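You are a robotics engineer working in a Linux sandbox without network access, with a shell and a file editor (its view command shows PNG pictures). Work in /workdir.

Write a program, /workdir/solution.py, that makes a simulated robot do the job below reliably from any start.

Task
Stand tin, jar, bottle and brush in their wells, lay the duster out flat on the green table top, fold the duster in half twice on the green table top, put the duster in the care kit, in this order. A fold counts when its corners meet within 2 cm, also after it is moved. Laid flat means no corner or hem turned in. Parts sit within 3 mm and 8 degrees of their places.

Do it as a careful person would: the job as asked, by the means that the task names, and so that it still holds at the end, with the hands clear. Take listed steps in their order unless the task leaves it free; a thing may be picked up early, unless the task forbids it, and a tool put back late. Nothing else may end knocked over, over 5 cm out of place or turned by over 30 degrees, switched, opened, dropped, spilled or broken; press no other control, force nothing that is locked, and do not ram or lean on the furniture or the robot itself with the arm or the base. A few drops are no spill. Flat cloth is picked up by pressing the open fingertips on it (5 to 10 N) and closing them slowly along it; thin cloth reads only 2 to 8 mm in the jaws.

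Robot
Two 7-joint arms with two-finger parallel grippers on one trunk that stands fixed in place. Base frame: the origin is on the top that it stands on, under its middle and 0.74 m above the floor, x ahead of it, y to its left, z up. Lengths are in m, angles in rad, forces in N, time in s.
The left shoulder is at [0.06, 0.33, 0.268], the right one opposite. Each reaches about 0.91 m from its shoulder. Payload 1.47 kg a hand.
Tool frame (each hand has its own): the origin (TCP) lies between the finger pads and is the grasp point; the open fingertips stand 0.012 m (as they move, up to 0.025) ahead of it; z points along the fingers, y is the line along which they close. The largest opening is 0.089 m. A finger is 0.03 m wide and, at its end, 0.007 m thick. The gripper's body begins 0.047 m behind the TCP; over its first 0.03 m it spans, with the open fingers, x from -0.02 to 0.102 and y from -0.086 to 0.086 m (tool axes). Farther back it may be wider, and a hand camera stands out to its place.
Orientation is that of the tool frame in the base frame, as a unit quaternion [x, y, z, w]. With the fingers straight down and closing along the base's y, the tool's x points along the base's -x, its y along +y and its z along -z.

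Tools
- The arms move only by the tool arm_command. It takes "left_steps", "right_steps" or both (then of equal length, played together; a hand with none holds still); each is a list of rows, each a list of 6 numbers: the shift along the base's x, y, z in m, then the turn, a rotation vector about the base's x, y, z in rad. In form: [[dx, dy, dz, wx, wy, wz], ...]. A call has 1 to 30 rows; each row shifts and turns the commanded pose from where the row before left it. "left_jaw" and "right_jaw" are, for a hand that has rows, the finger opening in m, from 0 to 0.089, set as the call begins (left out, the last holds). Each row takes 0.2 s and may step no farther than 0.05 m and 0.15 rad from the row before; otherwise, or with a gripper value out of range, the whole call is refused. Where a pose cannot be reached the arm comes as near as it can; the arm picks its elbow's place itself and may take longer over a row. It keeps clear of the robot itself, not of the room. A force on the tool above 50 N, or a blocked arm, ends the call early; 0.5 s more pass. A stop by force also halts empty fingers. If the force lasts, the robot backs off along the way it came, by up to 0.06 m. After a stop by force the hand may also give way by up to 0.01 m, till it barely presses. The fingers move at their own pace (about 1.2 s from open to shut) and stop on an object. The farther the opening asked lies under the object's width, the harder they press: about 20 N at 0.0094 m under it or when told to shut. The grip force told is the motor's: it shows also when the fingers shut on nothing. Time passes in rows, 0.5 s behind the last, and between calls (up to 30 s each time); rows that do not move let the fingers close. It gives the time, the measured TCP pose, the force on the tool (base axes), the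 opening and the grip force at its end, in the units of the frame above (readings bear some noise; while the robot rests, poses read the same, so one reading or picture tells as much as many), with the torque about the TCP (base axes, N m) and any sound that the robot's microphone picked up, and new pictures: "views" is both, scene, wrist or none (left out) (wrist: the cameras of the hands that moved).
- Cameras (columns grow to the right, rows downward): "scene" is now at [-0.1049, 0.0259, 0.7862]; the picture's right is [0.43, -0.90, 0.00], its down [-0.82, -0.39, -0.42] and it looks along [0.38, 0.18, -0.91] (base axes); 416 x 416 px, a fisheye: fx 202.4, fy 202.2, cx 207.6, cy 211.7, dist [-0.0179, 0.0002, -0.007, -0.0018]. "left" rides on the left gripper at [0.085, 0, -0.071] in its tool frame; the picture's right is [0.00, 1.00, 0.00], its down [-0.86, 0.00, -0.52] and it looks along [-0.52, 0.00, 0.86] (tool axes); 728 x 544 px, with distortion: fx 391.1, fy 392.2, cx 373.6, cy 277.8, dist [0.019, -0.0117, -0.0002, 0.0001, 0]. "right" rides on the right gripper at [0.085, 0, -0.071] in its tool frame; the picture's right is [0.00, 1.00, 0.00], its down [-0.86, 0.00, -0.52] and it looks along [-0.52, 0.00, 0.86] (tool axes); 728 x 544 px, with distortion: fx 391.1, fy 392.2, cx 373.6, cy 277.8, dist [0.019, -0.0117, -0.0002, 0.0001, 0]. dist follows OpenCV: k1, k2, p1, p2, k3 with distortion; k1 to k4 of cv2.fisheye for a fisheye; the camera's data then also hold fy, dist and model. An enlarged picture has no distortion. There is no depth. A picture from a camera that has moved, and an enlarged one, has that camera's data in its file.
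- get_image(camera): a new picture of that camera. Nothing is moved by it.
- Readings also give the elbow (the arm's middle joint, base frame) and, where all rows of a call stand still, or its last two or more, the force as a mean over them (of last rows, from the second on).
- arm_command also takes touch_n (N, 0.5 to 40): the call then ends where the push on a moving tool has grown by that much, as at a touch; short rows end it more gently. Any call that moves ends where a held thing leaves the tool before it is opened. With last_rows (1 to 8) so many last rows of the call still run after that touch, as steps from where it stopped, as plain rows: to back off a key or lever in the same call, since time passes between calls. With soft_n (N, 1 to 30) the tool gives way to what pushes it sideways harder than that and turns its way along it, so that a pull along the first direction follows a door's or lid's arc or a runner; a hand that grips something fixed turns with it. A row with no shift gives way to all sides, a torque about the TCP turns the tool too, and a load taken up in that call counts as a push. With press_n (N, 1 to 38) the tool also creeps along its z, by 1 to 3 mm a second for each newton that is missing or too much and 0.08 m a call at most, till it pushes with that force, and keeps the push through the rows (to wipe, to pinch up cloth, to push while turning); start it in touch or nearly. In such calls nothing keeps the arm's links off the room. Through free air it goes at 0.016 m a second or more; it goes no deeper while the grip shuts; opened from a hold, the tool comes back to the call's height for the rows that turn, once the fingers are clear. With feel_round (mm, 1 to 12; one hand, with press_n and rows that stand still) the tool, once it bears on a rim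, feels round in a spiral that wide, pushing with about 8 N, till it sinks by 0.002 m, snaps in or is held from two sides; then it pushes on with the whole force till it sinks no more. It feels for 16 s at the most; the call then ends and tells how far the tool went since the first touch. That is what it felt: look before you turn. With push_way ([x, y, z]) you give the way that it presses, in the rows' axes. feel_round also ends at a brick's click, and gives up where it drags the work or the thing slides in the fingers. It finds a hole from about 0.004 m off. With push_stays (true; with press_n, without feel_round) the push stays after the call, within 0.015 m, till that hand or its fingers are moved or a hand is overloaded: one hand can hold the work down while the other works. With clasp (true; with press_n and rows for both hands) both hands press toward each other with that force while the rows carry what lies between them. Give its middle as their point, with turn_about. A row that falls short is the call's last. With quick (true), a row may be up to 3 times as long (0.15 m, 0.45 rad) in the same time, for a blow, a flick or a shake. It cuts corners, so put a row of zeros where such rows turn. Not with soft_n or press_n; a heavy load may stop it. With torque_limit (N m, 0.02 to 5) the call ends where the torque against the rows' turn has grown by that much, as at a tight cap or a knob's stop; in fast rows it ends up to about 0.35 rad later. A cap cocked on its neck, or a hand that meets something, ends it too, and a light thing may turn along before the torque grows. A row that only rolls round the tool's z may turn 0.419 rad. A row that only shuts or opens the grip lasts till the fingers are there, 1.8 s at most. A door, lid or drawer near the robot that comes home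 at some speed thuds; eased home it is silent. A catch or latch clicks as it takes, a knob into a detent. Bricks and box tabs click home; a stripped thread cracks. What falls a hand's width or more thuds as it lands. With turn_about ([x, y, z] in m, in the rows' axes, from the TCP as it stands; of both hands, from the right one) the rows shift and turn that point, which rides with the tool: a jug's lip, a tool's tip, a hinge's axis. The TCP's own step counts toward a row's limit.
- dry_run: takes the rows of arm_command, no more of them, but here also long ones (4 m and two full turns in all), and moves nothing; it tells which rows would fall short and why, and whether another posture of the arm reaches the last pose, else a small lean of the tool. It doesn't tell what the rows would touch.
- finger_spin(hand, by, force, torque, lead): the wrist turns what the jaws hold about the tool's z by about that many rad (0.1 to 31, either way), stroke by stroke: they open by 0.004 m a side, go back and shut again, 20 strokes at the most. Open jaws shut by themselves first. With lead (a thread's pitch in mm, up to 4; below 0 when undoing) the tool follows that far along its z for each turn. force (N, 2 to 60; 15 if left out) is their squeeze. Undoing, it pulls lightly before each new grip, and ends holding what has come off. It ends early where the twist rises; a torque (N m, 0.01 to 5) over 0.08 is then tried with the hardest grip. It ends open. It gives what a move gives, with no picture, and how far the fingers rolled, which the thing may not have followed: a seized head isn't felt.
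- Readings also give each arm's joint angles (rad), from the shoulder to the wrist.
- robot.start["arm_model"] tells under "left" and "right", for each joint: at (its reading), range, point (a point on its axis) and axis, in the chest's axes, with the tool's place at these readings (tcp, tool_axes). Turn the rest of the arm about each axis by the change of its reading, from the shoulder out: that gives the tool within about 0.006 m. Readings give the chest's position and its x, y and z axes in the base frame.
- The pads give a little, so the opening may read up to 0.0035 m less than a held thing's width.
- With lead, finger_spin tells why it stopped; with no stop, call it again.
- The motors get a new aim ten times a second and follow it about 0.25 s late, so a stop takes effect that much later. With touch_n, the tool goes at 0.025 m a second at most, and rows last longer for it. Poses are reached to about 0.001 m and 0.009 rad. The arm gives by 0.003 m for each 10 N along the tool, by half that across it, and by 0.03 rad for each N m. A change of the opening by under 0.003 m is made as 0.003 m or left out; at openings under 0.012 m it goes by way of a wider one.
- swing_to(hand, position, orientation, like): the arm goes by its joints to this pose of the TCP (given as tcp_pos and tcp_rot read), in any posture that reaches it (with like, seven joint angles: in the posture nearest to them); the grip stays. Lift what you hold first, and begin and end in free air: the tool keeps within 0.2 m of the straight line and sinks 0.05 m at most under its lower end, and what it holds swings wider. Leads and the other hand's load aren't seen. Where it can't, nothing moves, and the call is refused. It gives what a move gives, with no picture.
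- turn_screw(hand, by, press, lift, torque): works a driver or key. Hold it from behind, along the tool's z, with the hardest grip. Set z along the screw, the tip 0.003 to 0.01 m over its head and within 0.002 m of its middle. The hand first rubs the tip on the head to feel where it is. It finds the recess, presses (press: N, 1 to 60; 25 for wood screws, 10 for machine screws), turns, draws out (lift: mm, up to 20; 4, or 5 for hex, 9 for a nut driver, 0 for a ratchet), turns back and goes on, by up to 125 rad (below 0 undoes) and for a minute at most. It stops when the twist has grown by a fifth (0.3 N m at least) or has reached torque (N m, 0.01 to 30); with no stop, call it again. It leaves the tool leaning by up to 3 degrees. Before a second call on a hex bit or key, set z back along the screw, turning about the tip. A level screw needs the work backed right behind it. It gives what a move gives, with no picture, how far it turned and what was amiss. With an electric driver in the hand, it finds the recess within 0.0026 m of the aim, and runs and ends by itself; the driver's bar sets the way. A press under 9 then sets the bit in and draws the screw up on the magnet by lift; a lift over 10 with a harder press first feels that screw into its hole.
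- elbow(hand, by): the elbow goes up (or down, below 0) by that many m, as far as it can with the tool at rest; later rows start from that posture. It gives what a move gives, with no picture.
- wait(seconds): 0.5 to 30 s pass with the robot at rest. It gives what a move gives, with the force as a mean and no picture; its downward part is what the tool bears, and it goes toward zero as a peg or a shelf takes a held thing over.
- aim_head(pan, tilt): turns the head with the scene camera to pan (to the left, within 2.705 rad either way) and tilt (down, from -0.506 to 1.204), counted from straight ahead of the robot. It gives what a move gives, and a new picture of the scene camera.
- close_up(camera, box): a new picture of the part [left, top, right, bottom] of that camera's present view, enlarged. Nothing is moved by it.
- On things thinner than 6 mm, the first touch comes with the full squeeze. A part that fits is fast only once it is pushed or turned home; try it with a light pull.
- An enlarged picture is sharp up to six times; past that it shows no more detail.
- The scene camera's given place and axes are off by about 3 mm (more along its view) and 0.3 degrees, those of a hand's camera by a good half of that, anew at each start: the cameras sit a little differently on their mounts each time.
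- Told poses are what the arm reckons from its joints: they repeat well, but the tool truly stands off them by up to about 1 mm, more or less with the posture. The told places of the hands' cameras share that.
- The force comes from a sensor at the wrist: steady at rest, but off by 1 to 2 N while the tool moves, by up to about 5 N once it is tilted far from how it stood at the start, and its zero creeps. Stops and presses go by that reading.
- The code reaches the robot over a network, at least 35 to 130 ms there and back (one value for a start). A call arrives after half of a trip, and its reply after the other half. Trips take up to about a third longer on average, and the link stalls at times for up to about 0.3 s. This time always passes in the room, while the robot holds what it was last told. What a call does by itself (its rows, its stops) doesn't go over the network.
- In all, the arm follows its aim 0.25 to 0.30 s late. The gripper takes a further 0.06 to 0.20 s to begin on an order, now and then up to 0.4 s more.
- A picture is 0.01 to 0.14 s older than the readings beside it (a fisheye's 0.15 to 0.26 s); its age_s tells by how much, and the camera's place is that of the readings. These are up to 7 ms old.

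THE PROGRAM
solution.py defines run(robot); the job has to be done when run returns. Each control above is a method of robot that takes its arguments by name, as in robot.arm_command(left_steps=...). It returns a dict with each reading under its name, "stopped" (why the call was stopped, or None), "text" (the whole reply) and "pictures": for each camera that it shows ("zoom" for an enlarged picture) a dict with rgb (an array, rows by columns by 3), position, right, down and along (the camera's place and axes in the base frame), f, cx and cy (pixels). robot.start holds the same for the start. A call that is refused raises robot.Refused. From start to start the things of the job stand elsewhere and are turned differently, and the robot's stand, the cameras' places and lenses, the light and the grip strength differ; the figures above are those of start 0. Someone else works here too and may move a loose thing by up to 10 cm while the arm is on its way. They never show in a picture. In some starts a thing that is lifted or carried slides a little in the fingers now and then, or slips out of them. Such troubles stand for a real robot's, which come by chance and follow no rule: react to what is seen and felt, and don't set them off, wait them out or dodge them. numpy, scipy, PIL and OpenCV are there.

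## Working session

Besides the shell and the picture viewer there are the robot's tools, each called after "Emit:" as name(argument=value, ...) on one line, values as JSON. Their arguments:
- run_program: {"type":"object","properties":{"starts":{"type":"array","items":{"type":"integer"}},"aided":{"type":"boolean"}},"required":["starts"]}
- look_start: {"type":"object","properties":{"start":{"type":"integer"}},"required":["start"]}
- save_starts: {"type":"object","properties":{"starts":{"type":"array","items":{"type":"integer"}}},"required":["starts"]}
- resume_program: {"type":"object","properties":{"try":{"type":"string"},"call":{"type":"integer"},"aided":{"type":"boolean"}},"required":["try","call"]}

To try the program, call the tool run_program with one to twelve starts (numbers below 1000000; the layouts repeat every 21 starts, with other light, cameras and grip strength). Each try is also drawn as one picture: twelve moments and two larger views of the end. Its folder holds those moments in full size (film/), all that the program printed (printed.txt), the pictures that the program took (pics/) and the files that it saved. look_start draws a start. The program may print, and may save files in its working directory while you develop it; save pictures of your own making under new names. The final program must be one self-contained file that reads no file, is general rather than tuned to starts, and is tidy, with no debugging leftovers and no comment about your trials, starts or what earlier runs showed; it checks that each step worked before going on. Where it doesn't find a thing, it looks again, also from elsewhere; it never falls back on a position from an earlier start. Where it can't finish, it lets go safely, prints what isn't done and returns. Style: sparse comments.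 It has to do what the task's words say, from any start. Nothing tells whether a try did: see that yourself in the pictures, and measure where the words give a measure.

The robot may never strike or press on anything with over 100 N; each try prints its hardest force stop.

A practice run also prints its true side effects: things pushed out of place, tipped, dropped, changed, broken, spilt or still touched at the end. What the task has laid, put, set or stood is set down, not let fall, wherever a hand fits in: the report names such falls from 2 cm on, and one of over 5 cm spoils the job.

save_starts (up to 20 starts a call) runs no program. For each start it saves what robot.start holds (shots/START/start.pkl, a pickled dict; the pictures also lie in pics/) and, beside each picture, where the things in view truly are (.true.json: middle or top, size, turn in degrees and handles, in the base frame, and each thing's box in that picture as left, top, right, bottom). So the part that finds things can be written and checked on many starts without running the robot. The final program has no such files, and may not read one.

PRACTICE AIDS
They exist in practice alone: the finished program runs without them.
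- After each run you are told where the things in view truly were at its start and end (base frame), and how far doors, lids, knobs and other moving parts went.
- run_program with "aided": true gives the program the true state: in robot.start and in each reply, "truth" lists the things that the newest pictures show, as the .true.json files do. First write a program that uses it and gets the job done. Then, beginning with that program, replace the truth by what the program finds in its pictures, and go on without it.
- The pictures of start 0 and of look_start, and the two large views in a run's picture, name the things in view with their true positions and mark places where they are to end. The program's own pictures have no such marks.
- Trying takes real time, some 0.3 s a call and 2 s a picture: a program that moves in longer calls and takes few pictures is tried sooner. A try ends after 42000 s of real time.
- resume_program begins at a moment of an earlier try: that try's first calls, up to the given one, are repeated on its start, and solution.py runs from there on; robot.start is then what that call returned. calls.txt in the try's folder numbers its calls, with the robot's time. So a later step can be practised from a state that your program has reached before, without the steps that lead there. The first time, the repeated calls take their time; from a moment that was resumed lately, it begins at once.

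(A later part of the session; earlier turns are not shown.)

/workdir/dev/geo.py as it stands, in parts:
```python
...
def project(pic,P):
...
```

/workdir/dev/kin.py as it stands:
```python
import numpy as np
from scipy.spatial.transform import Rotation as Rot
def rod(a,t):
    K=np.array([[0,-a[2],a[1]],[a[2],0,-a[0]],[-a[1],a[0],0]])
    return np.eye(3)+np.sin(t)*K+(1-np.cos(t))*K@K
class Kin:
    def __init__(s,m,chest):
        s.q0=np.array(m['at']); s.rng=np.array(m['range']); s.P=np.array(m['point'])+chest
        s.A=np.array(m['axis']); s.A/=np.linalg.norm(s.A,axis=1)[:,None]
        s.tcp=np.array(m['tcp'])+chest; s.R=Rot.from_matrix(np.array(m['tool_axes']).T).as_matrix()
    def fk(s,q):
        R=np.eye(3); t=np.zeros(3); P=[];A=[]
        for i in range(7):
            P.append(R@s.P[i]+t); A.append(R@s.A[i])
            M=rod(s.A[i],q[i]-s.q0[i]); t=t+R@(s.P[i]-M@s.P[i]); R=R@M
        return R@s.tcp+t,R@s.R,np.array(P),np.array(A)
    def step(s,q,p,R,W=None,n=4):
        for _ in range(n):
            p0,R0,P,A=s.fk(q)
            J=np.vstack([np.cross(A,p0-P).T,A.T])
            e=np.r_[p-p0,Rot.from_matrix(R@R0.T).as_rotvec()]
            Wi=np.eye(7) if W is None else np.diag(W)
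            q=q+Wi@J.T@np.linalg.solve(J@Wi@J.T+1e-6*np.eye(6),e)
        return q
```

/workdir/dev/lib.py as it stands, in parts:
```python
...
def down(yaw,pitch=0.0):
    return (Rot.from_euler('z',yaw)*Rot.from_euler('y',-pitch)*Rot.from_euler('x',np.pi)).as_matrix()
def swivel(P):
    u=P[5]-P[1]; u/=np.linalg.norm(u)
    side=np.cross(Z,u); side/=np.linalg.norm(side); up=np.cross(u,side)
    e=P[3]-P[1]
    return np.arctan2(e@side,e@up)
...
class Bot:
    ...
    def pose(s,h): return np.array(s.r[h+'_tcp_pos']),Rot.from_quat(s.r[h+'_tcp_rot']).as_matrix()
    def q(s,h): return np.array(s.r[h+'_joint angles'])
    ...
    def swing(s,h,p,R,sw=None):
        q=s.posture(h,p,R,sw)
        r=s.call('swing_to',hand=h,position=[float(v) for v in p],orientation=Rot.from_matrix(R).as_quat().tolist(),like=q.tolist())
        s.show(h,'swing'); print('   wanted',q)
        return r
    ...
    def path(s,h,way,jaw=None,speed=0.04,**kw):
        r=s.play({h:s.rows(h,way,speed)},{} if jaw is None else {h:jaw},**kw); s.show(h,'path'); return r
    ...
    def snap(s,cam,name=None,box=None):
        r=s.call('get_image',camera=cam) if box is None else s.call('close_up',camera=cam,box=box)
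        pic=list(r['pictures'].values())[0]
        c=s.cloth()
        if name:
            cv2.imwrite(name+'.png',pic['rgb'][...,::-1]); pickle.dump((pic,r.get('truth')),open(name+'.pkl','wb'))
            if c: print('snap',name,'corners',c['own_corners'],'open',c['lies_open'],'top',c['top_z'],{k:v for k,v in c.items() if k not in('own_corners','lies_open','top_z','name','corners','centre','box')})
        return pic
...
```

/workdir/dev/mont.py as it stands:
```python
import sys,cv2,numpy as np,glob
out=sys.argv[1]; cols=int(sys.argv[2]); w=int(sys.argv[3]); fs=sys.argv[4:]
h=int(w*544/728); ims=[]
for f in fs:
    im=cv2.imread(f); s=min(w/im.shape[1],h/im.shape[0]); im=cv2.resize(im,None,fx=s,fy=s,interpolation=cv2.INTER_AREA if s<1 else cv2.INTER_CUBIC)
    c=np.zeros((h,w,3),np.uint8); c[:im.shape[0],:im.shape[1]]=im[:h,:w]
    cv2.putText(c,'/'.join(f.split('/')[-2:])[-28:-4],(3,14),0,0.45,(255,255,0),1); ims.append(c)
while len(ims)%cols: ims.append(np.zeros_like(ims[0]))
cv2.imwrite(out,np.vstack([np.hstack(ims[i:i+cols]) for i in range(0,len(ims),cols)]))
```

View /workdir/viz/m.png

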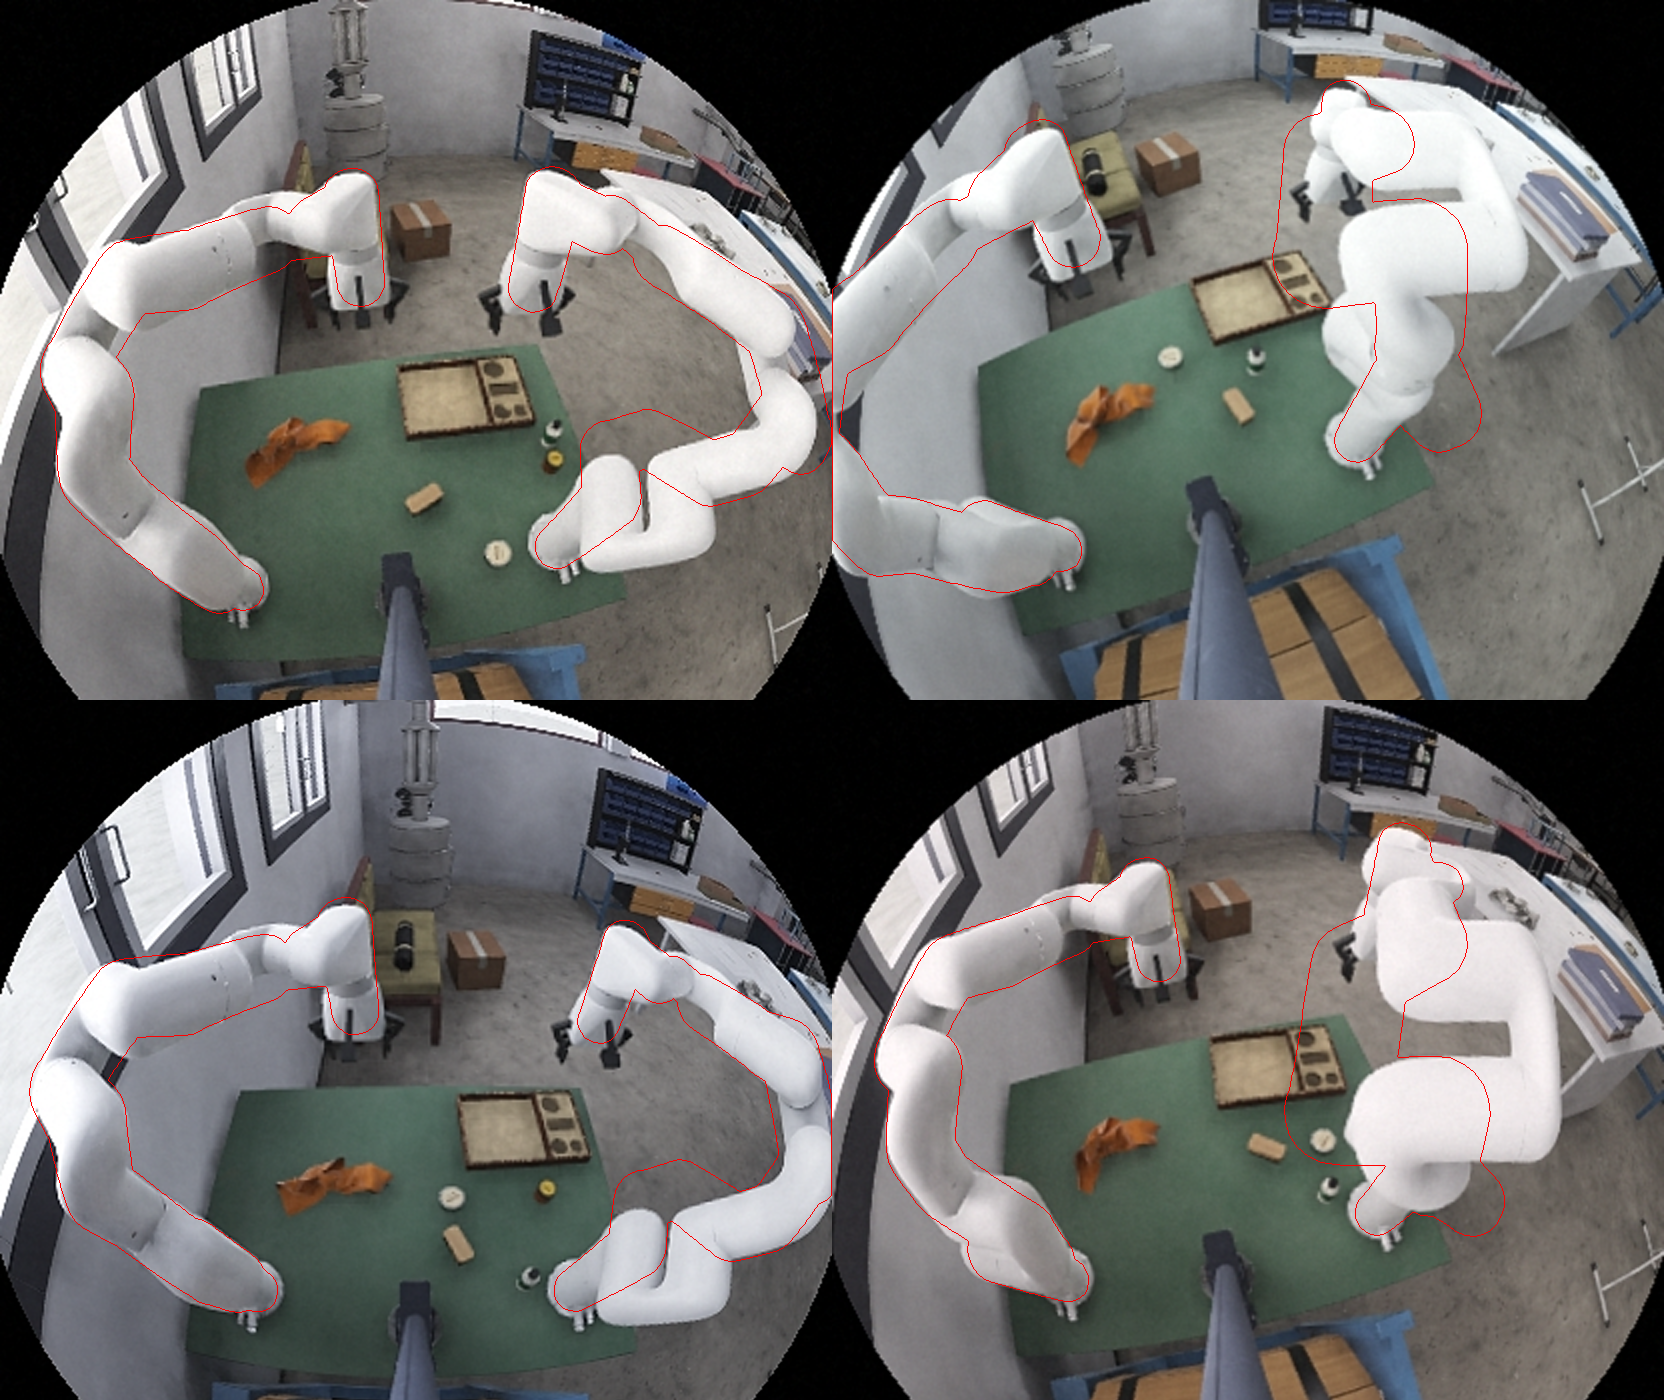

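```bash
cd /workdir; cat > dev/body.py <<'EOF'
import numpy as np
def unit(v): return v/np.linalg.norm(v)
def capsules(p,R,P,A,opening=0.089):
    S,E,W=P[1],P[3],P[5]; s=np.sign(S[1])
    up=unit(P[2]-S); fore=A[4]*np.sign(A[4]@(W-E)); z=R[:,2]
    foot=np.array([S[0],S[1],0.0])
    sh=S-0.095*s*A[1]; el=E+0.095*s*A[3]; e2=W-0.26*fore
    c=[(foot,S,0.047),
       (S,sh,0.047),(sh,sh+0.11*up,0.04),(sh+0.11*up,S+0.13*up,0.045),
       (S+0.13*up,S+0.22*up,0.045),(S+0.22*up,E,0.045),
       (E,el,0.045),(el,e2+0.09*s*A[3],0.035),(e2+0.09*s*A[3],e2+0.02*fore,0.043),
       (e2+0.02*fore,W-0.12*fore,0.042),(W-0.12*fore,W+0.04*s*A[5],0.03),
       (W,P[6]-0.085*z,0.04),(P[6]-0.1*z,P[6]+0.04*z,0.04)]
    return c
def draw(pic,qs,k,scale,extra=[]):
    import cv2
    from geo import project
    im=cv2.resize(np.ascontiguousarray(pic['rgb'][...,::-1]),None,fx=scale,fy=scale,interpolation=cv2.INTER_CUBIC)
    for caps in [capsules(*k[h].fk(np.array(qs[h]))) for h in qs]+[extra]:
        m=np.zeros(im.shape[:2],np.uint8)
        for a,b,r in caps:
            for t in np.linspace(0,1,45):
                c=np.array(a)+(np.array(b)-a)*t; d=c-pic['position']
                if d@pic['along']<0.4*np.linalg.norm(d): continue
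                u=unit(np.cross(d,[0.1,0.2,1])); v=unit(np.cross(d,u))
                ring=c+r*(np.cos(np.linspace(0,6.28,24))[:,None]*u+np.sin(np.linspace(0,6.28,24))[:,None]*v)
                cv2.fillPoly(m,[((project({**pic,'dist':pic['dist'] if pic['model']=='fisheye' else None},ring)+0.5)*scale).astype(np.int32)],255)
        cv2.drawContours(im,cv2.findContours(m,cv2.RETR_LIST,cv2.CHAIN_APPROX_NONE)[0],-1,(0,0,255),1)
    return im
EOF
cat > solution.py <<'EOF'
import sys; sys.path.insert(0,'/workdir/dev')
from lib import *
from body import draw
def run(robot):
    b=Bot(robot)
    def look(h,name):
        pic=b.snap(h); o='left' if h=='right' else 'right'
        cv2.imwrite(name+'.png',draw(pic,{o:b.q(o)},b.k,1,[([0,0,0],[0,0,0.8],0.03)]))
    b.swing('left',[0.25,0.15,0.3],down(np.radians(70),-1.03),sw=-0.5)
    b.swing('right',[0.35,-0.3,0.25],down(0))
    look('left','a0')
    b.swing('left',[0.36,0.25,0.2],down(np.radians(0)),sw=-0.5)
    b.swing('right',[0.25,-0.15,0.3],down(np.radians(-70),-1.03))
    look('right','a1')
    b.swing('right',[0.35,-0.3,0.25],down(0))
    def dry(h,p,R):
        p0,R0=b.pose(h); d=np.array(p)-p0; w=Rot.from_matrix(R@R0.T).as_rotvec()
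        r=robot.dry_run(**{h+'_steps':[np.r_[d[:2],0,w].tolist(),[0,0,d[2],0,0,0]]}); return r['text'][-220:]
    for r in (0.22,0.2,0.18,0.16,0.14,0.12,0.10):
        for pit in (0,-0.3,-0.6):
            for yaw in (0,):
                print('right r',r,'pitch',pit,dry('right',[0.06+r,-0.33,0.04],down(yaw,pit)))
    b.swing('right',[0.3,-0.55,0.3],down(-0.7))
    for r in (0.16,0.14,0.12,0.11,0.10):
        for pit in (0,-0.3):
            print('left r',r,'pitch',pit,dry('left',[0.06,-0.33+r,0.05],down(np.radians(60),pit)))
EOF
```

```text
(no output)
```

Emit:
run_program(starts=[0], aided=true)

```text
start 0: the program ran to its end; ended at 17 s after 39 calls; force stops 0; side effects: none; picture: runs/006_start0/film.png
truly, at the start (base frame, m): care kit middle [0.475, -0.272, 0.015], turned 90.0 degrees; horsehair brush middle [0.245, -0.115, 0.018], turned 24.0 degrees; balm tin middle [0.222, 0.001, 0.014], turned -157.0 degrees; wax jar middle [0.261, -0.302, 0.021], turned -78.0 degrees; lotion bottle middle [0.315, -0.152, 0.042], turned -2.0 degrees; duster middle [0.33, 0.166, 0.022], its own corners [[0.363, 0.05, 0.003], [0.333, 0.152, 0.001], [0.224, 0.227, 0.001], [0.368, 0.131, 0.039]], 19% lying open; green table top top [0.25, 0.012, 0.0], turned 0.0 degrees; care kit top [0.475, -0.221, 0.005], turned 90.0 degrees
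truly, at the end (base frame, m): care kit middle [0.475, -0.272, 0.015], turned 90.0 degrees; horsehair brush middle [0.245, -0.115, 0.018], turned 24.0 degrees; balm tin middle [0.222, 0.001, 0.014], turned -157.0 degrees; wax jar middle [0.261, -0.302, 0.021], turned -78.0 degrees; lotion bottle middle [0.315, -0.152, 0.042], turned -2.0 degrees; duster middle [0.33, 0.166, 0.022], its own corners [[0.363, 0.05, 0.003], [0.333, 0.152, 0.001], [0.224, 0.227, 0.001], [0.368, 0.131, 0.039]], 19% lying open; green table top top [0.25, 0.012, 0.0], turned 0.0 degrees; care kit top [0.475, -0.221, 0.005], turned 90.0 degrees
s body; short by 0.034 m and 0.0 rad; no clear posture reaches the last pose from here; it does with the tool turned by [-0.175, 0.192, 0.052] rad about the base axes)
right r 0.1 pitch -0.6 every row is in reach
swing right t 16.4 18 p [0.2999, -0.5504, 0.3001] F [0.1, 0.1, -0.1] open 0.0889 0.1 q [-0.719, -0.525, -0.019, 2.321, -0.009, 1.344, -0.035] sw -0.01
   wanted [-0.7423 -0.5259  0.      2.3223  0.      1.3453 -0.0422]
left r 0.16 pitch 0 ll short: row 1, 2 (row 1: the arm would meet the other arm; short by 0.045 m and 0.087 rad; no clear posture reaches the last pose from here; it does with the tool turned by [-0.14, -0.227, 0.0] rad about the base axes)
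left r 0.16 pitch -0.3 left hand would fall short: row 1 (row 1: the arm would meet the robot's body; short by 0.035 m and 0.07 rad; another posture of the arm reaches the last pose)
left r 0.14 pitch 0 ll short: row 1, 2 (row 1: the arm would meet the other arm; short by 0.065 m and 0.122 rad; no clear posture reaches the last pose from here; it does with the tool turned by [-0.14, -0.227, 0.0] rad about the base axes)
left r 0.14 pitch -0.3 left hand would fall short: row 1 (row 1: the arm would meet the robot's body; short by 0.048 m and 0.105 rad; another posture of the arm reaches the last pose)
left r 0.12 pitch 0 ll short: row 1, 2 (row 1: the arm would meet the other arm; short by 0.083 m and 0.157 rad; no clear posture reaches the last pose from here; it does with the tool turned by [-0.244, -0.07, 0.0] rad about the base axes)
left r 0.12 pitch -0.3 left hand would fall short: row 1, 2 (row 1: the arm would meet the robot's body; short by 0.062 m and 0.122 rad; another posture of the arm reaches the last pose)
left r 0.11 pitch 0 ll short: row 1, 2 (row 1: the arm would meet the other arm; short by 0.091 m and 0.175 rad; no clear posture reaches the last pose from here; it does with the tool turned by [-0.244, -0.07, 0.0] rad about the base axes)
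left r 0.11 pitch -0.3 left hand would fall short: row 1, 2 (row 1: the arm would meet the robot's body; short by 0.07 m and 0.14 rad; another posture of the arm reaches the last pose)
left r 0.1 pitch 0 left hand would fall short: row 1, 2 (row 1: the arm would meet the other arm; short by 0.103 m and 0.192 rad; no clear posture reaches the last pose from here)
left r 0.1 pitch -0.3 left hand would fall short: row 1, 2 (row 1: the arm would meet the robot's body; short by 0.08 m and 0.157 rad; no clear posture reaches the last pose from here)
```

```bash
cd /workdir; grep '^right r' runs/006_start0/printed.txt; python3 dev/mont.py viz/m.png 2 728 runs/006_start0/a*.png
```

```text
right r 0.22 pitch 0 every row is in reach
right r 0.22 pitch -0.3 every row is in reach
right r 0.22 pitch -0.6 every row is in reach
right r 0.2 pitch 0 every row is in reach
right r 0.2 pitch -0.3 every row is in reach
right r 0.2 pitch -0.6 every row is in reach
right r 0.18 pitch 0 every row is in reach
right r 0.18 pitch -0.3 every row is in reach
right r 0.18 pitch -0.6 every row is in reach
right r 0.16 pitch 0 right hand would fall short: row 2 (row 2: joint 2, 4 at its end (1 is at the shoulder); short by 0.027 m and 0.0 rad; another posture of the arm reaches the last pose)
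right r 0.16 pitch -0.3 every row is in reach
right r 0.16 pitch -0.6 every row is in reach
right r 0.14 pitch 0 right hand would fall short: row 2 (row 2: joint 2, 4 at its end (1 is at the shoulder); short by 0.059 m and 0.0 rad; another posture of the arm reaches the last pose)
right r 0.14 pitch -0.3 every row is in reach
right r 0.14 pitch -0.6 every row is in reach
right r 0.12 pitch 0 fall short: row 2 (row 2: the arm would meet the robot's body; short by 0.176 m and 0.0 rad; no clear posture reaches the last pose from here; it does with the tool turned by [-0.192, 0.192, 0.0] rad about the base axes)
right r 0.12 pitch -0.3 every row is in reach
right r 0.12 pitch -0.6 every row is in reach
right r 0.1 pitch 0 fall short: row 2 (row 2: the arm would meet the robot's body; short by 0.195 m and 0.0 rad; no clear posture reaches the last pose from here; it does with the tool turned by [-0.367, 0.367, 0.0] rad about the base axes)
right r 0.1 pitch -0.3 ll short: row 2 (row 2: the arm would meet the robot's body; short by 0.034 m and 0.0 rad; no clear posture reaches the last pose from here; it does with the tool turned by [-0.175, 0.192, 0.052] rad about the base axes)
right r 0.1 pitch -0.6 every row is in reach
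```

View /workdir/viz/m.png

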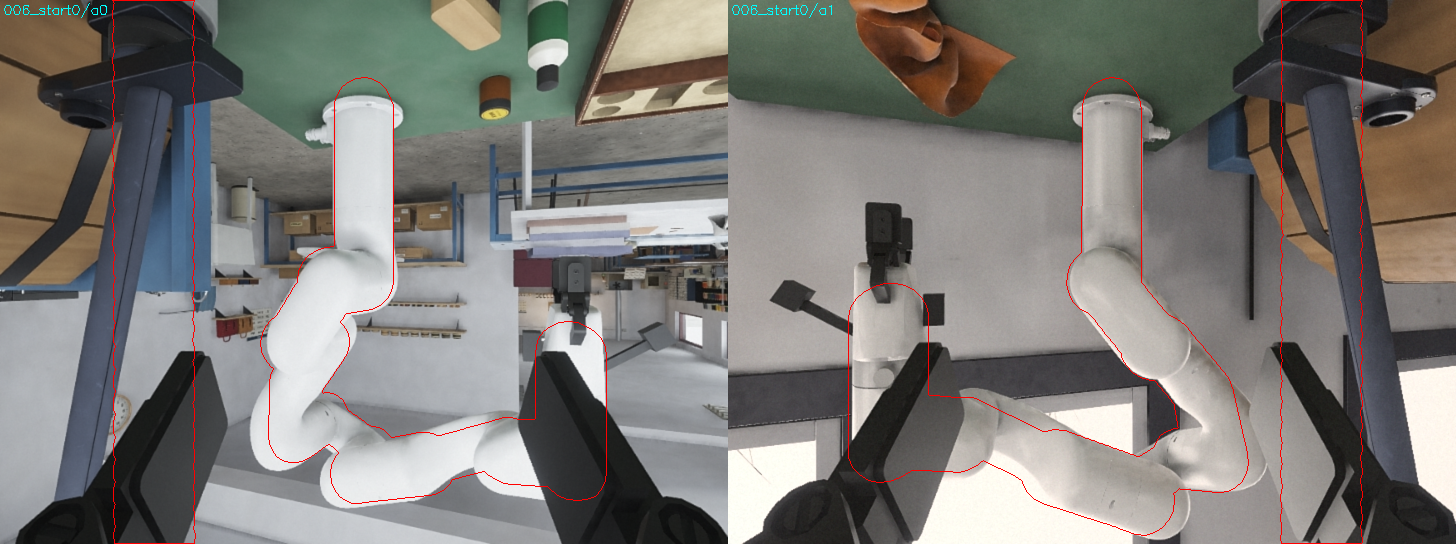

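```bash
cd /workdir; cat > dev/kitmeas.py <<'EOF'
import sys; sys.path.insert(0,'/workdir/dev')
from lib import *
def kitview(pic,c,yaw,z,res=0.0004):
    us=np.arange(-0.165,0.165,res); vs=np.arange(-0.115,0.115,res)
    U,V=np.meshgrid(us,vs)
    X=c[0]+U*np.cos(yaw)-V*np.sin(yaw); Y=c[1]+U*np.sin(yaw)+V*np.cos(yaw)
    uv=project(pic,np.c_[X.ravel(),Y.ravel(),np.full(X.size,z)]).astype(np.float32).reshape(X.shape+(2,))
    im=cv2.remap(pic['rgb'],uv[...,0],uv[...,1],cv2.INTER_CUBIC)[...,::-1].copy()
    for u in np.arange(-0.16,0.161,0.01):
        x=int((u+0.165)/res); cv2.line(im,(x,0),(x,12 if round(u*100)%5==0 else 5),(0,0,255),1)
    for v in np.arange(-0.11,0.111,0.01):
        y=int((v+0.115)/res); cv2.line(im,(0,y),(12 if round(v*100)%5==0 else 5,y),(0,0,255),1)
    return im
if __name__=='__main__':
    out=[]
    for s,h in((2,'right'),(7,'right'),(20,'right'),(10,'left')):
        d=pickle.load(open(f'shots/{s}/start.pkl','rb')); t=json.load(open(f'shots/{s}/pics/000_scene.true.json'))['things'][0]
        out.append(kitview(d['pictures'][h],t['centre'],np.radians(t['yaw']),0.02))
    cv2.imwrite('viz/m.png',np.vstack([np.hstack(out[:2]),np.hstack(out[2:])]))
EOF
python3 dev/kitmeas.py
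```

```text
(no output)
```

View /workdir/viz/m.png

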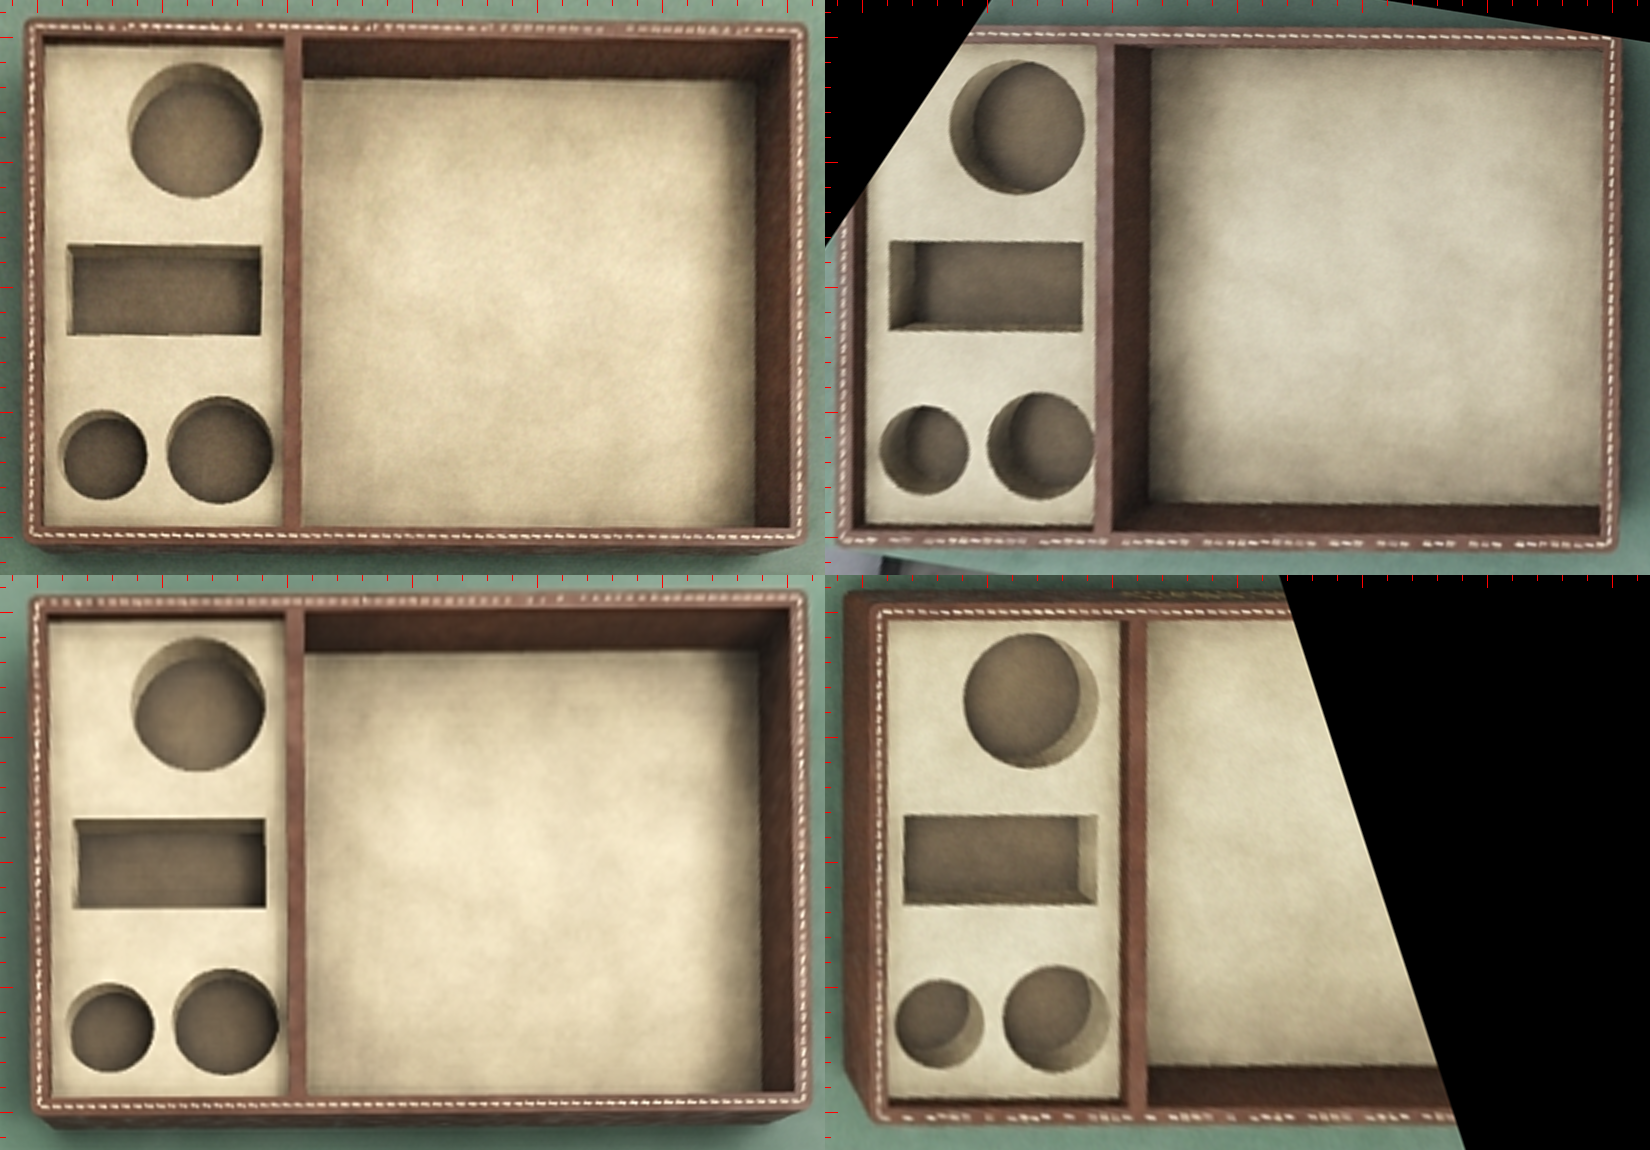

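```bash
mkdir -p /workdir/src; cd /workdir; cat > src/10_head.py <<'EOF'
"""Pack a leather care kit: four things into their wells, then the duster laid flat, folded twice and put in."""
import itertools

import cv2
import numpy as np
from scipy import ndimage
from scipy.optimize import least_squares
from scipy.spatial.distance import cdist
from scipy.spatial.transform import Rotation

HANDS = ("left", "right")
UP = np.array([0.0, 0.0, 1.0])
STILL = [0.0] * 6


class Retry(Exception):
    """A step went wrong in a way that a new look may mend."""


class GiveUp(Exception):
    """The job cannot be finished."""


def other(hand):
    return "right" if hand == "left" else "left"


def wrap(angle):
    return (angle + np.pi) % (2 * np.pi) - np.pi


def norm(v):
    return float(np.linalg.norm(v))


def unit(v):
    return np.asarray(v, float) / (np.linalg.norm(v, axis=-1, keepdims=True) + 1e-12)


def heading(angle):
    return np.array([np.cos(angle), np.sin(angle)])


def angle_of(v):
    return float(np.arctan2(v[1], v[0]))


def perp(v):
    v = np.asarray(v)
    return np.stack([-v[..., 1], v[..., 0]], -1)


def cross2(a, b):
    return a[..., 0] * b[..., 1] - a[..., 1] * b[..., 0]


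def at(xy, z):
    xy = np.asarray(xy, float)[..., :2]
    return np.concatenate([xy, np.broadcast_to(z, xy.shape[:-1])[..., None]], -1)


def turned(rotvec):
    return cv2.Rodrigues(np.asarray(rotvec, float))[0]


def rotvec_of(R):
    return Rotation.from_matrix(R).as_rotvec()


def placed(points, pose):
    """Points of a thing's own frame, for the thing at pose (x, y, yaw)."""
    points = np.array(points, float)
    points[..., :2] = points[..., :1] * heading(pose[2]) + points[..., 1:2] * perp(heading(pose[2])) + pose[:2]
    return points


def local(points, pose):
    d = np.asarray(points, float)[..., :2] - pose[:2]
    return np.stack([d @ heading(pose[2]), d @ perp(heading(pose[2]))], -1)


def down(yaw, pitch=0.0):
    """Fingers down, the camera's side toward yaw; pitch tips the fingers toward that side."""
    return turned(yaw * UP) @ turned([0, -pitch, 0]) @ np.diag([1.0, -1.0, -1.0])


def tip_length(opening):
    return np.sqrt(0.055 ** 2 - (opening / 2 - 0.009) ** 2) - 0.03


EOF
cat > src/20_arm.py <<'EOF'
# ---------------------------------------------------------------- arms and clearance

def beads(*bars):
    """Spheres (x, y, z, radius) along bars given as (start, end, radius, count)."""
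    return np.vstack([np.c_[np.linspace(a, b, n), np.full(n, r)] for a, b, r, n in bars])


def hand_spheres(p, R, opening):
    w, tip = opening / 2, tip_length(opening)
    bars = [((0.045, 0, -0.095), (0.075, 0, -0.078), 0.01, 3), ((0.086, 0, -0.066), (0.086, 0, -0.066), 0.021, 1),
            ((0, -0.02, -0.105), (0, 0.02, -0.105), 0.04, 2)]
    for s in (-1, 1):
        bars += [((-0.011, s * (w + 0.003), tip - 0.004), (0.011, s * (w + 0.003), tip - 0.004), 0.004, 4),
                 ((-0.008, s * (w + 0.006), tip - 0.02), (0.008, s * (w + 0.006), tip - 0.02), 0.008, 2),
                 ((0, s * (w + 0.012), tip - 0.04), (0, s * (w + 0.024), tip - 0.064), 0.015, 3),
                 ((0, s * (w / 2 + 0.044), -0.068), (0, s * 0.045, -0.09), 0.018, 2)]
    s = beads(*bars)
    s[:, :3] = s[:, :3] @ R.T + p
    return s


TRUNK = beads(((0, 0, 0.03), (0, 0, 0.09), 0.05, 3), ((0.04, 0, 0.12), (0.04, 0, 0.12), 0.035, 1),
              ((-0.005, 0, 0.13), (-0.11, 0, 0.76), 0.028, 18))


def gap(a, b):
    return float((cdist(a[:, :3], b[:, :3]) - a[:, 3:] - b[:, 3]).min()) if len(a) and len(b) else 1.0


class Arm:
    def __init__(self, model, chest):
        self.q0, self.limits = np.array(model["at"]), np.array(model["range"])
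        self.points, self.axes = np.array(model["point"]) + chest, unit(model["axis"])
        self.tcp = np.array(model["tcp"]) + chest
        self.tool = Rotation.from_matrix(np.array(model["tool_axes"]).T).as_matrix()
        self.shoulder = self.points[1]
        self.side = np.sign(self.shoulder[1])

    def fk(self, q):
        R, t, P, A = np.eye(3), np.zeros(3), np.empty((7, 3)), np.empty((7, 3))
        for i in range(7):
            P[i], A[i] = R @ self.points[i] + t, R @ self.axes[i]
            R = R @ turned(self.axes[i] * (q[i] - self.q0[i]))
            t = P[i] - R @ self.points[i]
        return R @ self.tcp + t, R @ self.tool, P, A

    def bearing(self, p):
        return angle_of(np.asarray(p)[:2] - self.shoulder[:2])

    def reach(self, p):
        return norm(np.asarray(p)[:2] - self.shoulder[:2])

    def converge(self, q, p, R, elbow=None, rounds=6):
        """Least joint motion from q to the pose, with the elbow drawn toward a point if one is given."""
        for _ in range(rounds):
            p0, R0, P, A = self.fk(q)
            J = np.vstack([np.cross(A, p0 - P).T, 0.3 * A.T])
            e = np.r_[p - p0, 0.3 * cv2.Rodrigues(R @ R0.T)[0].ravel()]
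            if elbow is not None:
                way = unit(np.cross(P[5] - P[1], P[3] - P[1]))
                J = np.vstack([J, 0.5 * (np.cross(A, P[3] - P) @ way) * (np.arange(7) < 3)])
                e = np.r_[e, 0.15 * (way @ elbow(P))]
            if norm(e) < 3e-4:
                return q
            dq = J.T @ np.linalg.solve(J @ J.T + 1e-5 * np.eye(len(e)), e)
            q = q + dq * min(1.0, 0.5 / np.abs(dq).max())
        return None

    def posture(self, p, R, swivel):
        """Elbow-up joint angles for a pose, the elbow leaning toward the trunk by swivel."""
        def elbow(P):
            ahead = unit(P[5] - P[1])
            left = unit(np.cross(UP, ahead))
            return np.cos(swivel) * np.cross(ahead, left) - self.side * np.sin(swivel) * left
        bearing = self.bearing(p - 0.2 * R[:, 2])
        seed = np.array([-self.side * bearing - swivel, -0.4, swivel, 1.9, 0.0, 1.3, 0.0])
        twist = rotvec_of(self.fk(seed)[1].T @ R)[2]
        seed[6] = twist * np.sign(self.axes[6] @ self.tool[:, 2])
        q = self.converge(seed, p, R, elbow, 30)
        if q is not None:
            q[[0, 2, 4, 6]] = wrap(q[[0, 2, 4, 6]])
        return q

    def slack(self, q):
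        return float(min((q - self.limits[:, 0]).min(), (self.limits[:, 1] - q).min(), q[3] - 0.5))

    def spheres(self, q, opening):
        """Spheres of the upper arm, of the forearm and of the hand."""
        p, R, P, A = self.fk(q)
        S, E, W = P[1], P[3], P[5]
        up, fore = unit(P[2] - S), A[4] * np.sign(A[4] @ (W - E))
        s, e, bend = -0.095 * self.side * A[1], 0.095 * self.side * A[3], W - 0.26 * fore
        upper = beads((at(S, 0.04), S, 0.048, 6), (S + s, S + s + 0.11 * up, 0.046, 3),
                      (S + 0.13 * up, E, 0.048, 4), (E + e / 2, E + e, 0.046, 2))
        lower = beads((bend + e, bend, 0.045, 3), (W - 0.2 * fore, W, 0.044, 5),
                      (P[6] - 0.09 * R[:, 2], P[6] + 0.02 * R[:, 2], 0.041, 4))
        return upper, lower, hand_spheres(p, R, opening)


def line(start, *stops, step=0.04, turn=0.13):
    """Poses along straight legs, without the start."""
    poses, (p0, R0) = [], start
    for p, R in stops:
        w = rotvec_of(R @ R0.T)
        n = int(max(1, np.ceil(norm(p - p0) / step), np.ceil(norm(w) / turn)))
        poses += [(p0 + (p - p0) * k / n, turned(w * k / n) @ R0) for k in range(1, n + 1)]
        p0, R0 = p, R
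    return poses


EOF
cat > /tmp/t.py <<'EOF'
import time,pickle
exec(open('/workdir/src/10_head.py').read()+open('/workdir/src/20_arm.py').read())
np.set_printoptions(precision=3,suppress=True)
d=pickle.load(open('/workdir/shots/0/start.pkl','rb'))
rng=np.random.default_rng(0)
for h in HANDS:
    a=Arm(d['arm_model'][h],np.array([0,0,0.268])); t=time.time(); ok=0; bad=0
    for i in range(200):
        r=rng.uniform(0.25,0.68); az=rng.uniform(-1.2,1.2); p=at(a.shoulder[:2]+r*heading(az),rng.uniform(0.02,0.25))
        R=down(rng.uniform(-3.14,3.14),rng.uniform(-0.3,0.3)); sw=rng.uniform(-0.8,0.8)
        q=a.posture(p,R,sw)
        if q is None: bad+=1; print('fail',r,p,sw)
        elif a.slack(q)>0.05: ok+=1
        else: print('lim',round(r,2),p,round(sw,2),q)
    print(h,ok,bad,(time.time()-t)/200)
    t=time.time()
    for i in range(100): a.spheres(a.q0,0.05)
    print((time.time()-t)/100)
EOF
python3 /tmp/t.py
```

```text
lim 0.52 [0.506 0.055 0.029] 0.66 [-1.839 -0.851  2.184  1.795  0.862  1.153 -3.064]
lim 0.51 [0.555 0.188 0.249] 0.24 [ 0.947  0.305 -0.784  1.671  0.224  1.37   3.137]
fail 0.6580457802232391 [0.715 0.267 0.194] 0.45725712114209194
fail 0.5759189310132642 [0.636 0.348 0.234] -0.6932959859726378
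fail 0.6558346135850991 [ 0.47  -0.182  0.219] -0.11236150211427742
fail 0.62844219216075 [0.52  0.758 0.174] 0.39719760528280657
lim 0.62 [ 0.569 -0.024  0.052] -0.53 [-3.018 -0.873 -2.418  1.485 -0.762  1.093  2.134]
fail 0.6706542569512627 [0.715 0.474 0.094] -0.487828162469112
lim 0.5 [0.543 0.451 0.241] 0.39 [-2.144 -0.352  1.748  1.886  0.371  1.215  3.078]
fail 0.6256147313819149 [0.684 0.288 0.23 ] -0.59615518552175
fail 0.6774315116202934 [0.589 0.753 0.132] -0.6610962044561695
fail 0.6128299418185525 [0.663 0.219 0.245] 0.4055144617342483
fail 0.6429501970994601 [0.702 0.293 0.219] 0.42824363197355786
lim 0.55 [0.563 0.11  0.06 ] -0.27 [ 3.044 -0.554 -2.607  1.892 -0.269  0.787  1.661]
fail 0.5893764457486508 [0.644 0.41  0.071] 0.34078980950067317
lim 0.56 [0.584 0.522 0.161] 0.12 [ 0.048  0.283 -0.421  1.956  0.138  0.779 -3.117]
fail 0.6098858066645005 [0.557 0.683 0.179] -0.5134996998672108
fail 0.6728339238179712 [0.524 0.817 0.199] -0.2298167257974857
fail 0.6527234158939464 [0.689 0.156 0.058] -0.7227750479969676
lim 0.31 [0.182 0.044 0.12 ] -0.28 [ 1.868 -0.41  -0.701  2.679 -0.363  0.886  3.11 ]
fail 0.667293244901858 [ 0.404 -0.242  0.2  ] -0.21427150612694634
fail 0.6585580552082966 [ 0.343 -0.265  0.035] -0.44762769421792775
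lim 0.31 [0.232 0.067 0.19 ] 0.02 [ 0.922 -0.292  0.049  2.424  0.037  1.243 -3.068]
lim 0.32 [0.31  0.137 0.124] -0.36 [ 1.534 -0.445 -0.862  2.633 -0.436  0.951 -3.055]
fail 0.6612239035517262 [0.634 0.658 0.23 ] -0.6042119254471893
lim 0.26 [0.164 0.574 0.208] -0.39 [-0.501 -0.619 -0.528  2.549 -0.331  1.374  3.11 ]
fail 0.6764244288835719 [0.422 0.901 0.087] 0.6600734519258475
lim 0.65 [0.674 0.102 0.119] -0.22 [-3.128 -0.649 -2.787  1.554  0.035  0.808 -1.005]
lim 0.64 [0.684 0.183 0.209] -0.75 [ 2.59  -0.799 -2.011  1.443 -0.718  1.191  3.093]
lim 0.58 [0.591 0.096 0.217] -0.32 [ 3.07  -0.519 -2.509  1.46  -0.267  1.33  -2.559]
fail 0.6310552198622895 [0.443 0.831 0.146] 0.48230938299338866
lim 0.41 [0.338 0.628 0.136] -0.33 [ 0.488 -0.328 -1.29   2.42  -0.422  0.83  -3.107]
lim 0.48 [0.376 0.688 0.061] 0.43 [-3.013 -0.512  2.125  2.193  0.712  0.767 -1.523]
fail 0.6546200938755911 [0.71  0.409 0.232] 0.421960733308375
lim 0.46 [0.483 0.515 0.105] 0.04 [-0.296  0.336 -0.111  1.946  0.005  1.138  3.023]
lim 0.53 [0.55  0.139 0.149] 0.57 [-1.792 -0.604  1.976  1.865  0.629  1.138 -3.063]
fail 0.6243379208533831 [0.644 0.11  0.234] -0.16623128124029485
fail 0.6190554564774703 [0.676 0.266 0.049] -0.5830952952763131
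lim 0.51 [ 0.397 -0.05   0.104] -0.26 [-3.021 -0.374 -2.376  2.067 -0.356  0.811 -2.932]
lim 0.59 [ 0.546 -0.013  0.034] -0.72 [ 3.013 -0.976 -2.231  1.566 -0.615  1.034  1.542]
fail 0.63987486438644 [ 0.311 -0.259  0.159] 0.7363964048500564
lim 0.51 [ 0.336 -0.102  0.166] 0.03 [ 1.254  0.128 -0.258  2.113  0.046  0.777  3.113]
lim 0.64 [0.625 0.629 0.068] 0.52 [-3.119 -0.848  2.423  1.498  0.713  0.986  2.027]
fail 0.6424307557194339 [ 0.493 -0.145  0.08 ] -0.7194619468871336
lim 0.6 [ 0.553 -0.014  0.218] -0.59 [ 3.07  -0.673 -2.157  1.425 -0.573  1.347 -1.085]
left 155 23 0.003201022148132324
0.0003781723976135254
lim 0.48 [ 0.309 -0.743  0.1  ] 0.45 [ 3.064 -0.494  2.     2.129  0.901  1.02  -2.149]
lim 0.56 [ 0.533 -0.636  0.133] 0.52 [-3.037 -0.667  2.231  1.647  0.625  1.227 -2.758]
lim 0.5 [0.425 0.011 0.052] -0.3 [-3.09  -0.469 -2.422  2.123 -0.495  0.691 -2.553]
lim 0.36 [ 0.296 -0.606  0.243] -0.04 [-0.67  -0.184 -0.173  2.161 -0.041  1.386  3.116]
lim 0.67 [ 0.624 -0.686  0.172] 0.59 [-3.099 -0.815  2.295  1.324  0.458  1.106 -2.398]
fail 0.6783600554992932 [0.644 0.015 0.098] -0.2670007296641138
fail 0.6496353373470735 [ 0.653 -0.596  0.094] -0.6271974768797064
lim 0.44 [ 0.273 -0.716  0.094] -0.64 [ 0.784 -0.642 -1.753  2.225 -0.798  1.019 -3.074]
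fail 0.6728145214889966 [0.36  0.272 0.021] -0.451173413947199
lim 0.54 [ 0.471 -0.673  0.111] 0.44 [ 3.103 -0.608  2.317  1.743  0.521  1.173  0.039]
fail 0.6729922648907589 [ 0.373 -0.926  0.213] 0.7331199678780607
fail 0.6403627327932144 [ 0.304 -0.922  0.246] 0.37060997632745996
lim 0.43 [ 0.418 -0.56   0.037] -0.26 [ 1.711 -0.354 -2.297  2.356 -0.48   0.643  3.099]
lim 0.62 [ 0.6   -0.026  0.054] -0.14 [ 0.28   0.615  0.248  1.793 -0.186  0.563  3.067]
fail 0.6593631800950392 [0.321 0.275 0.159] -0.3605544168328006
lim 0.45 [ 0.487 -0.477  0.141] -0.46 [ 1.84  -0.486 -1.981  1.969 -0.547  1.299  3.065]
lim 0.48 [ 0.372 -0.693  0.195] 0.26 [-3.095 -0.278  2.116  1.92   0.313  1.224 -2.852]
lim 0.62 [ 0.667 -0.433  0.098] 0.75 [-2.389 -0.871  2.054  1.769  0.878  0.827 -3.139]
fail 0.6589484737148621 [ 0.331 -0.93   0.164] -0.29990546251239214
lim 0.46 [ 0.258 -0.747  0.113] 0.28 [-3.114 -0.293  1.894  2.289  0.692  0.791 -1.647]
lim 0.53 [ 0.46  -0.678  0.106] 0.55 [-3.045 -0.694  2.214  1.731  0.394  1.171  2.15 ]
fail 0.6602211643600161 [ 0.565 -0.755  0.12 ] -0.2712857013459333
fail 0.6764013314614392 [ 0.732 -0.25   0.043] 0.216315655299137
fail 0.6689466430057427 [0.609 0.052 0.046] -0.09019423732975707
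lim 0.44 [ 0.248 -0.724  0.07 ] 0.79 [-2.73  -0.795  1.713  2.433  1.081  0.696  3.135]
lim 0.53 [ 0.488 -0.648  0.143] 0.28 [-3.084 -0.408  2.415  1.883  0.167  0.976  1.651]
lim 0.55 [ 0.61  -0.274  0.186] -0.29 [ 2.31  -0.327 -2.149  1.984 -0.334  0.804 -3.103]
lim 0.29 [ 0.306 -0.18   0.122] -0.09 [ 0.705 -0.487 -0.168  2.825 -0.111  0.792 -3.029]
fail 0.6777387276229501 [0.583 0.101 0.175] -0.6565749175449057
fail 0.6060175326202997 [ 0.593 -0.042  0.08 ] 0.5517258454937723
fail 0.6144726512697912 [ 0.664 -0.214  0.05 ] 0.7468193481262824
fail 0.6717076984776412 [ 0.651 -0.01   0.186] 0.6382776723760717
lim 0.56 [ 0.346 -0.813  0.227] -0.03 [-1.146  0.238  0.122  1.771 -0.035  1.04  -3.107]
right 167 14 0.002718400955200195
0.00039261579513549805
```

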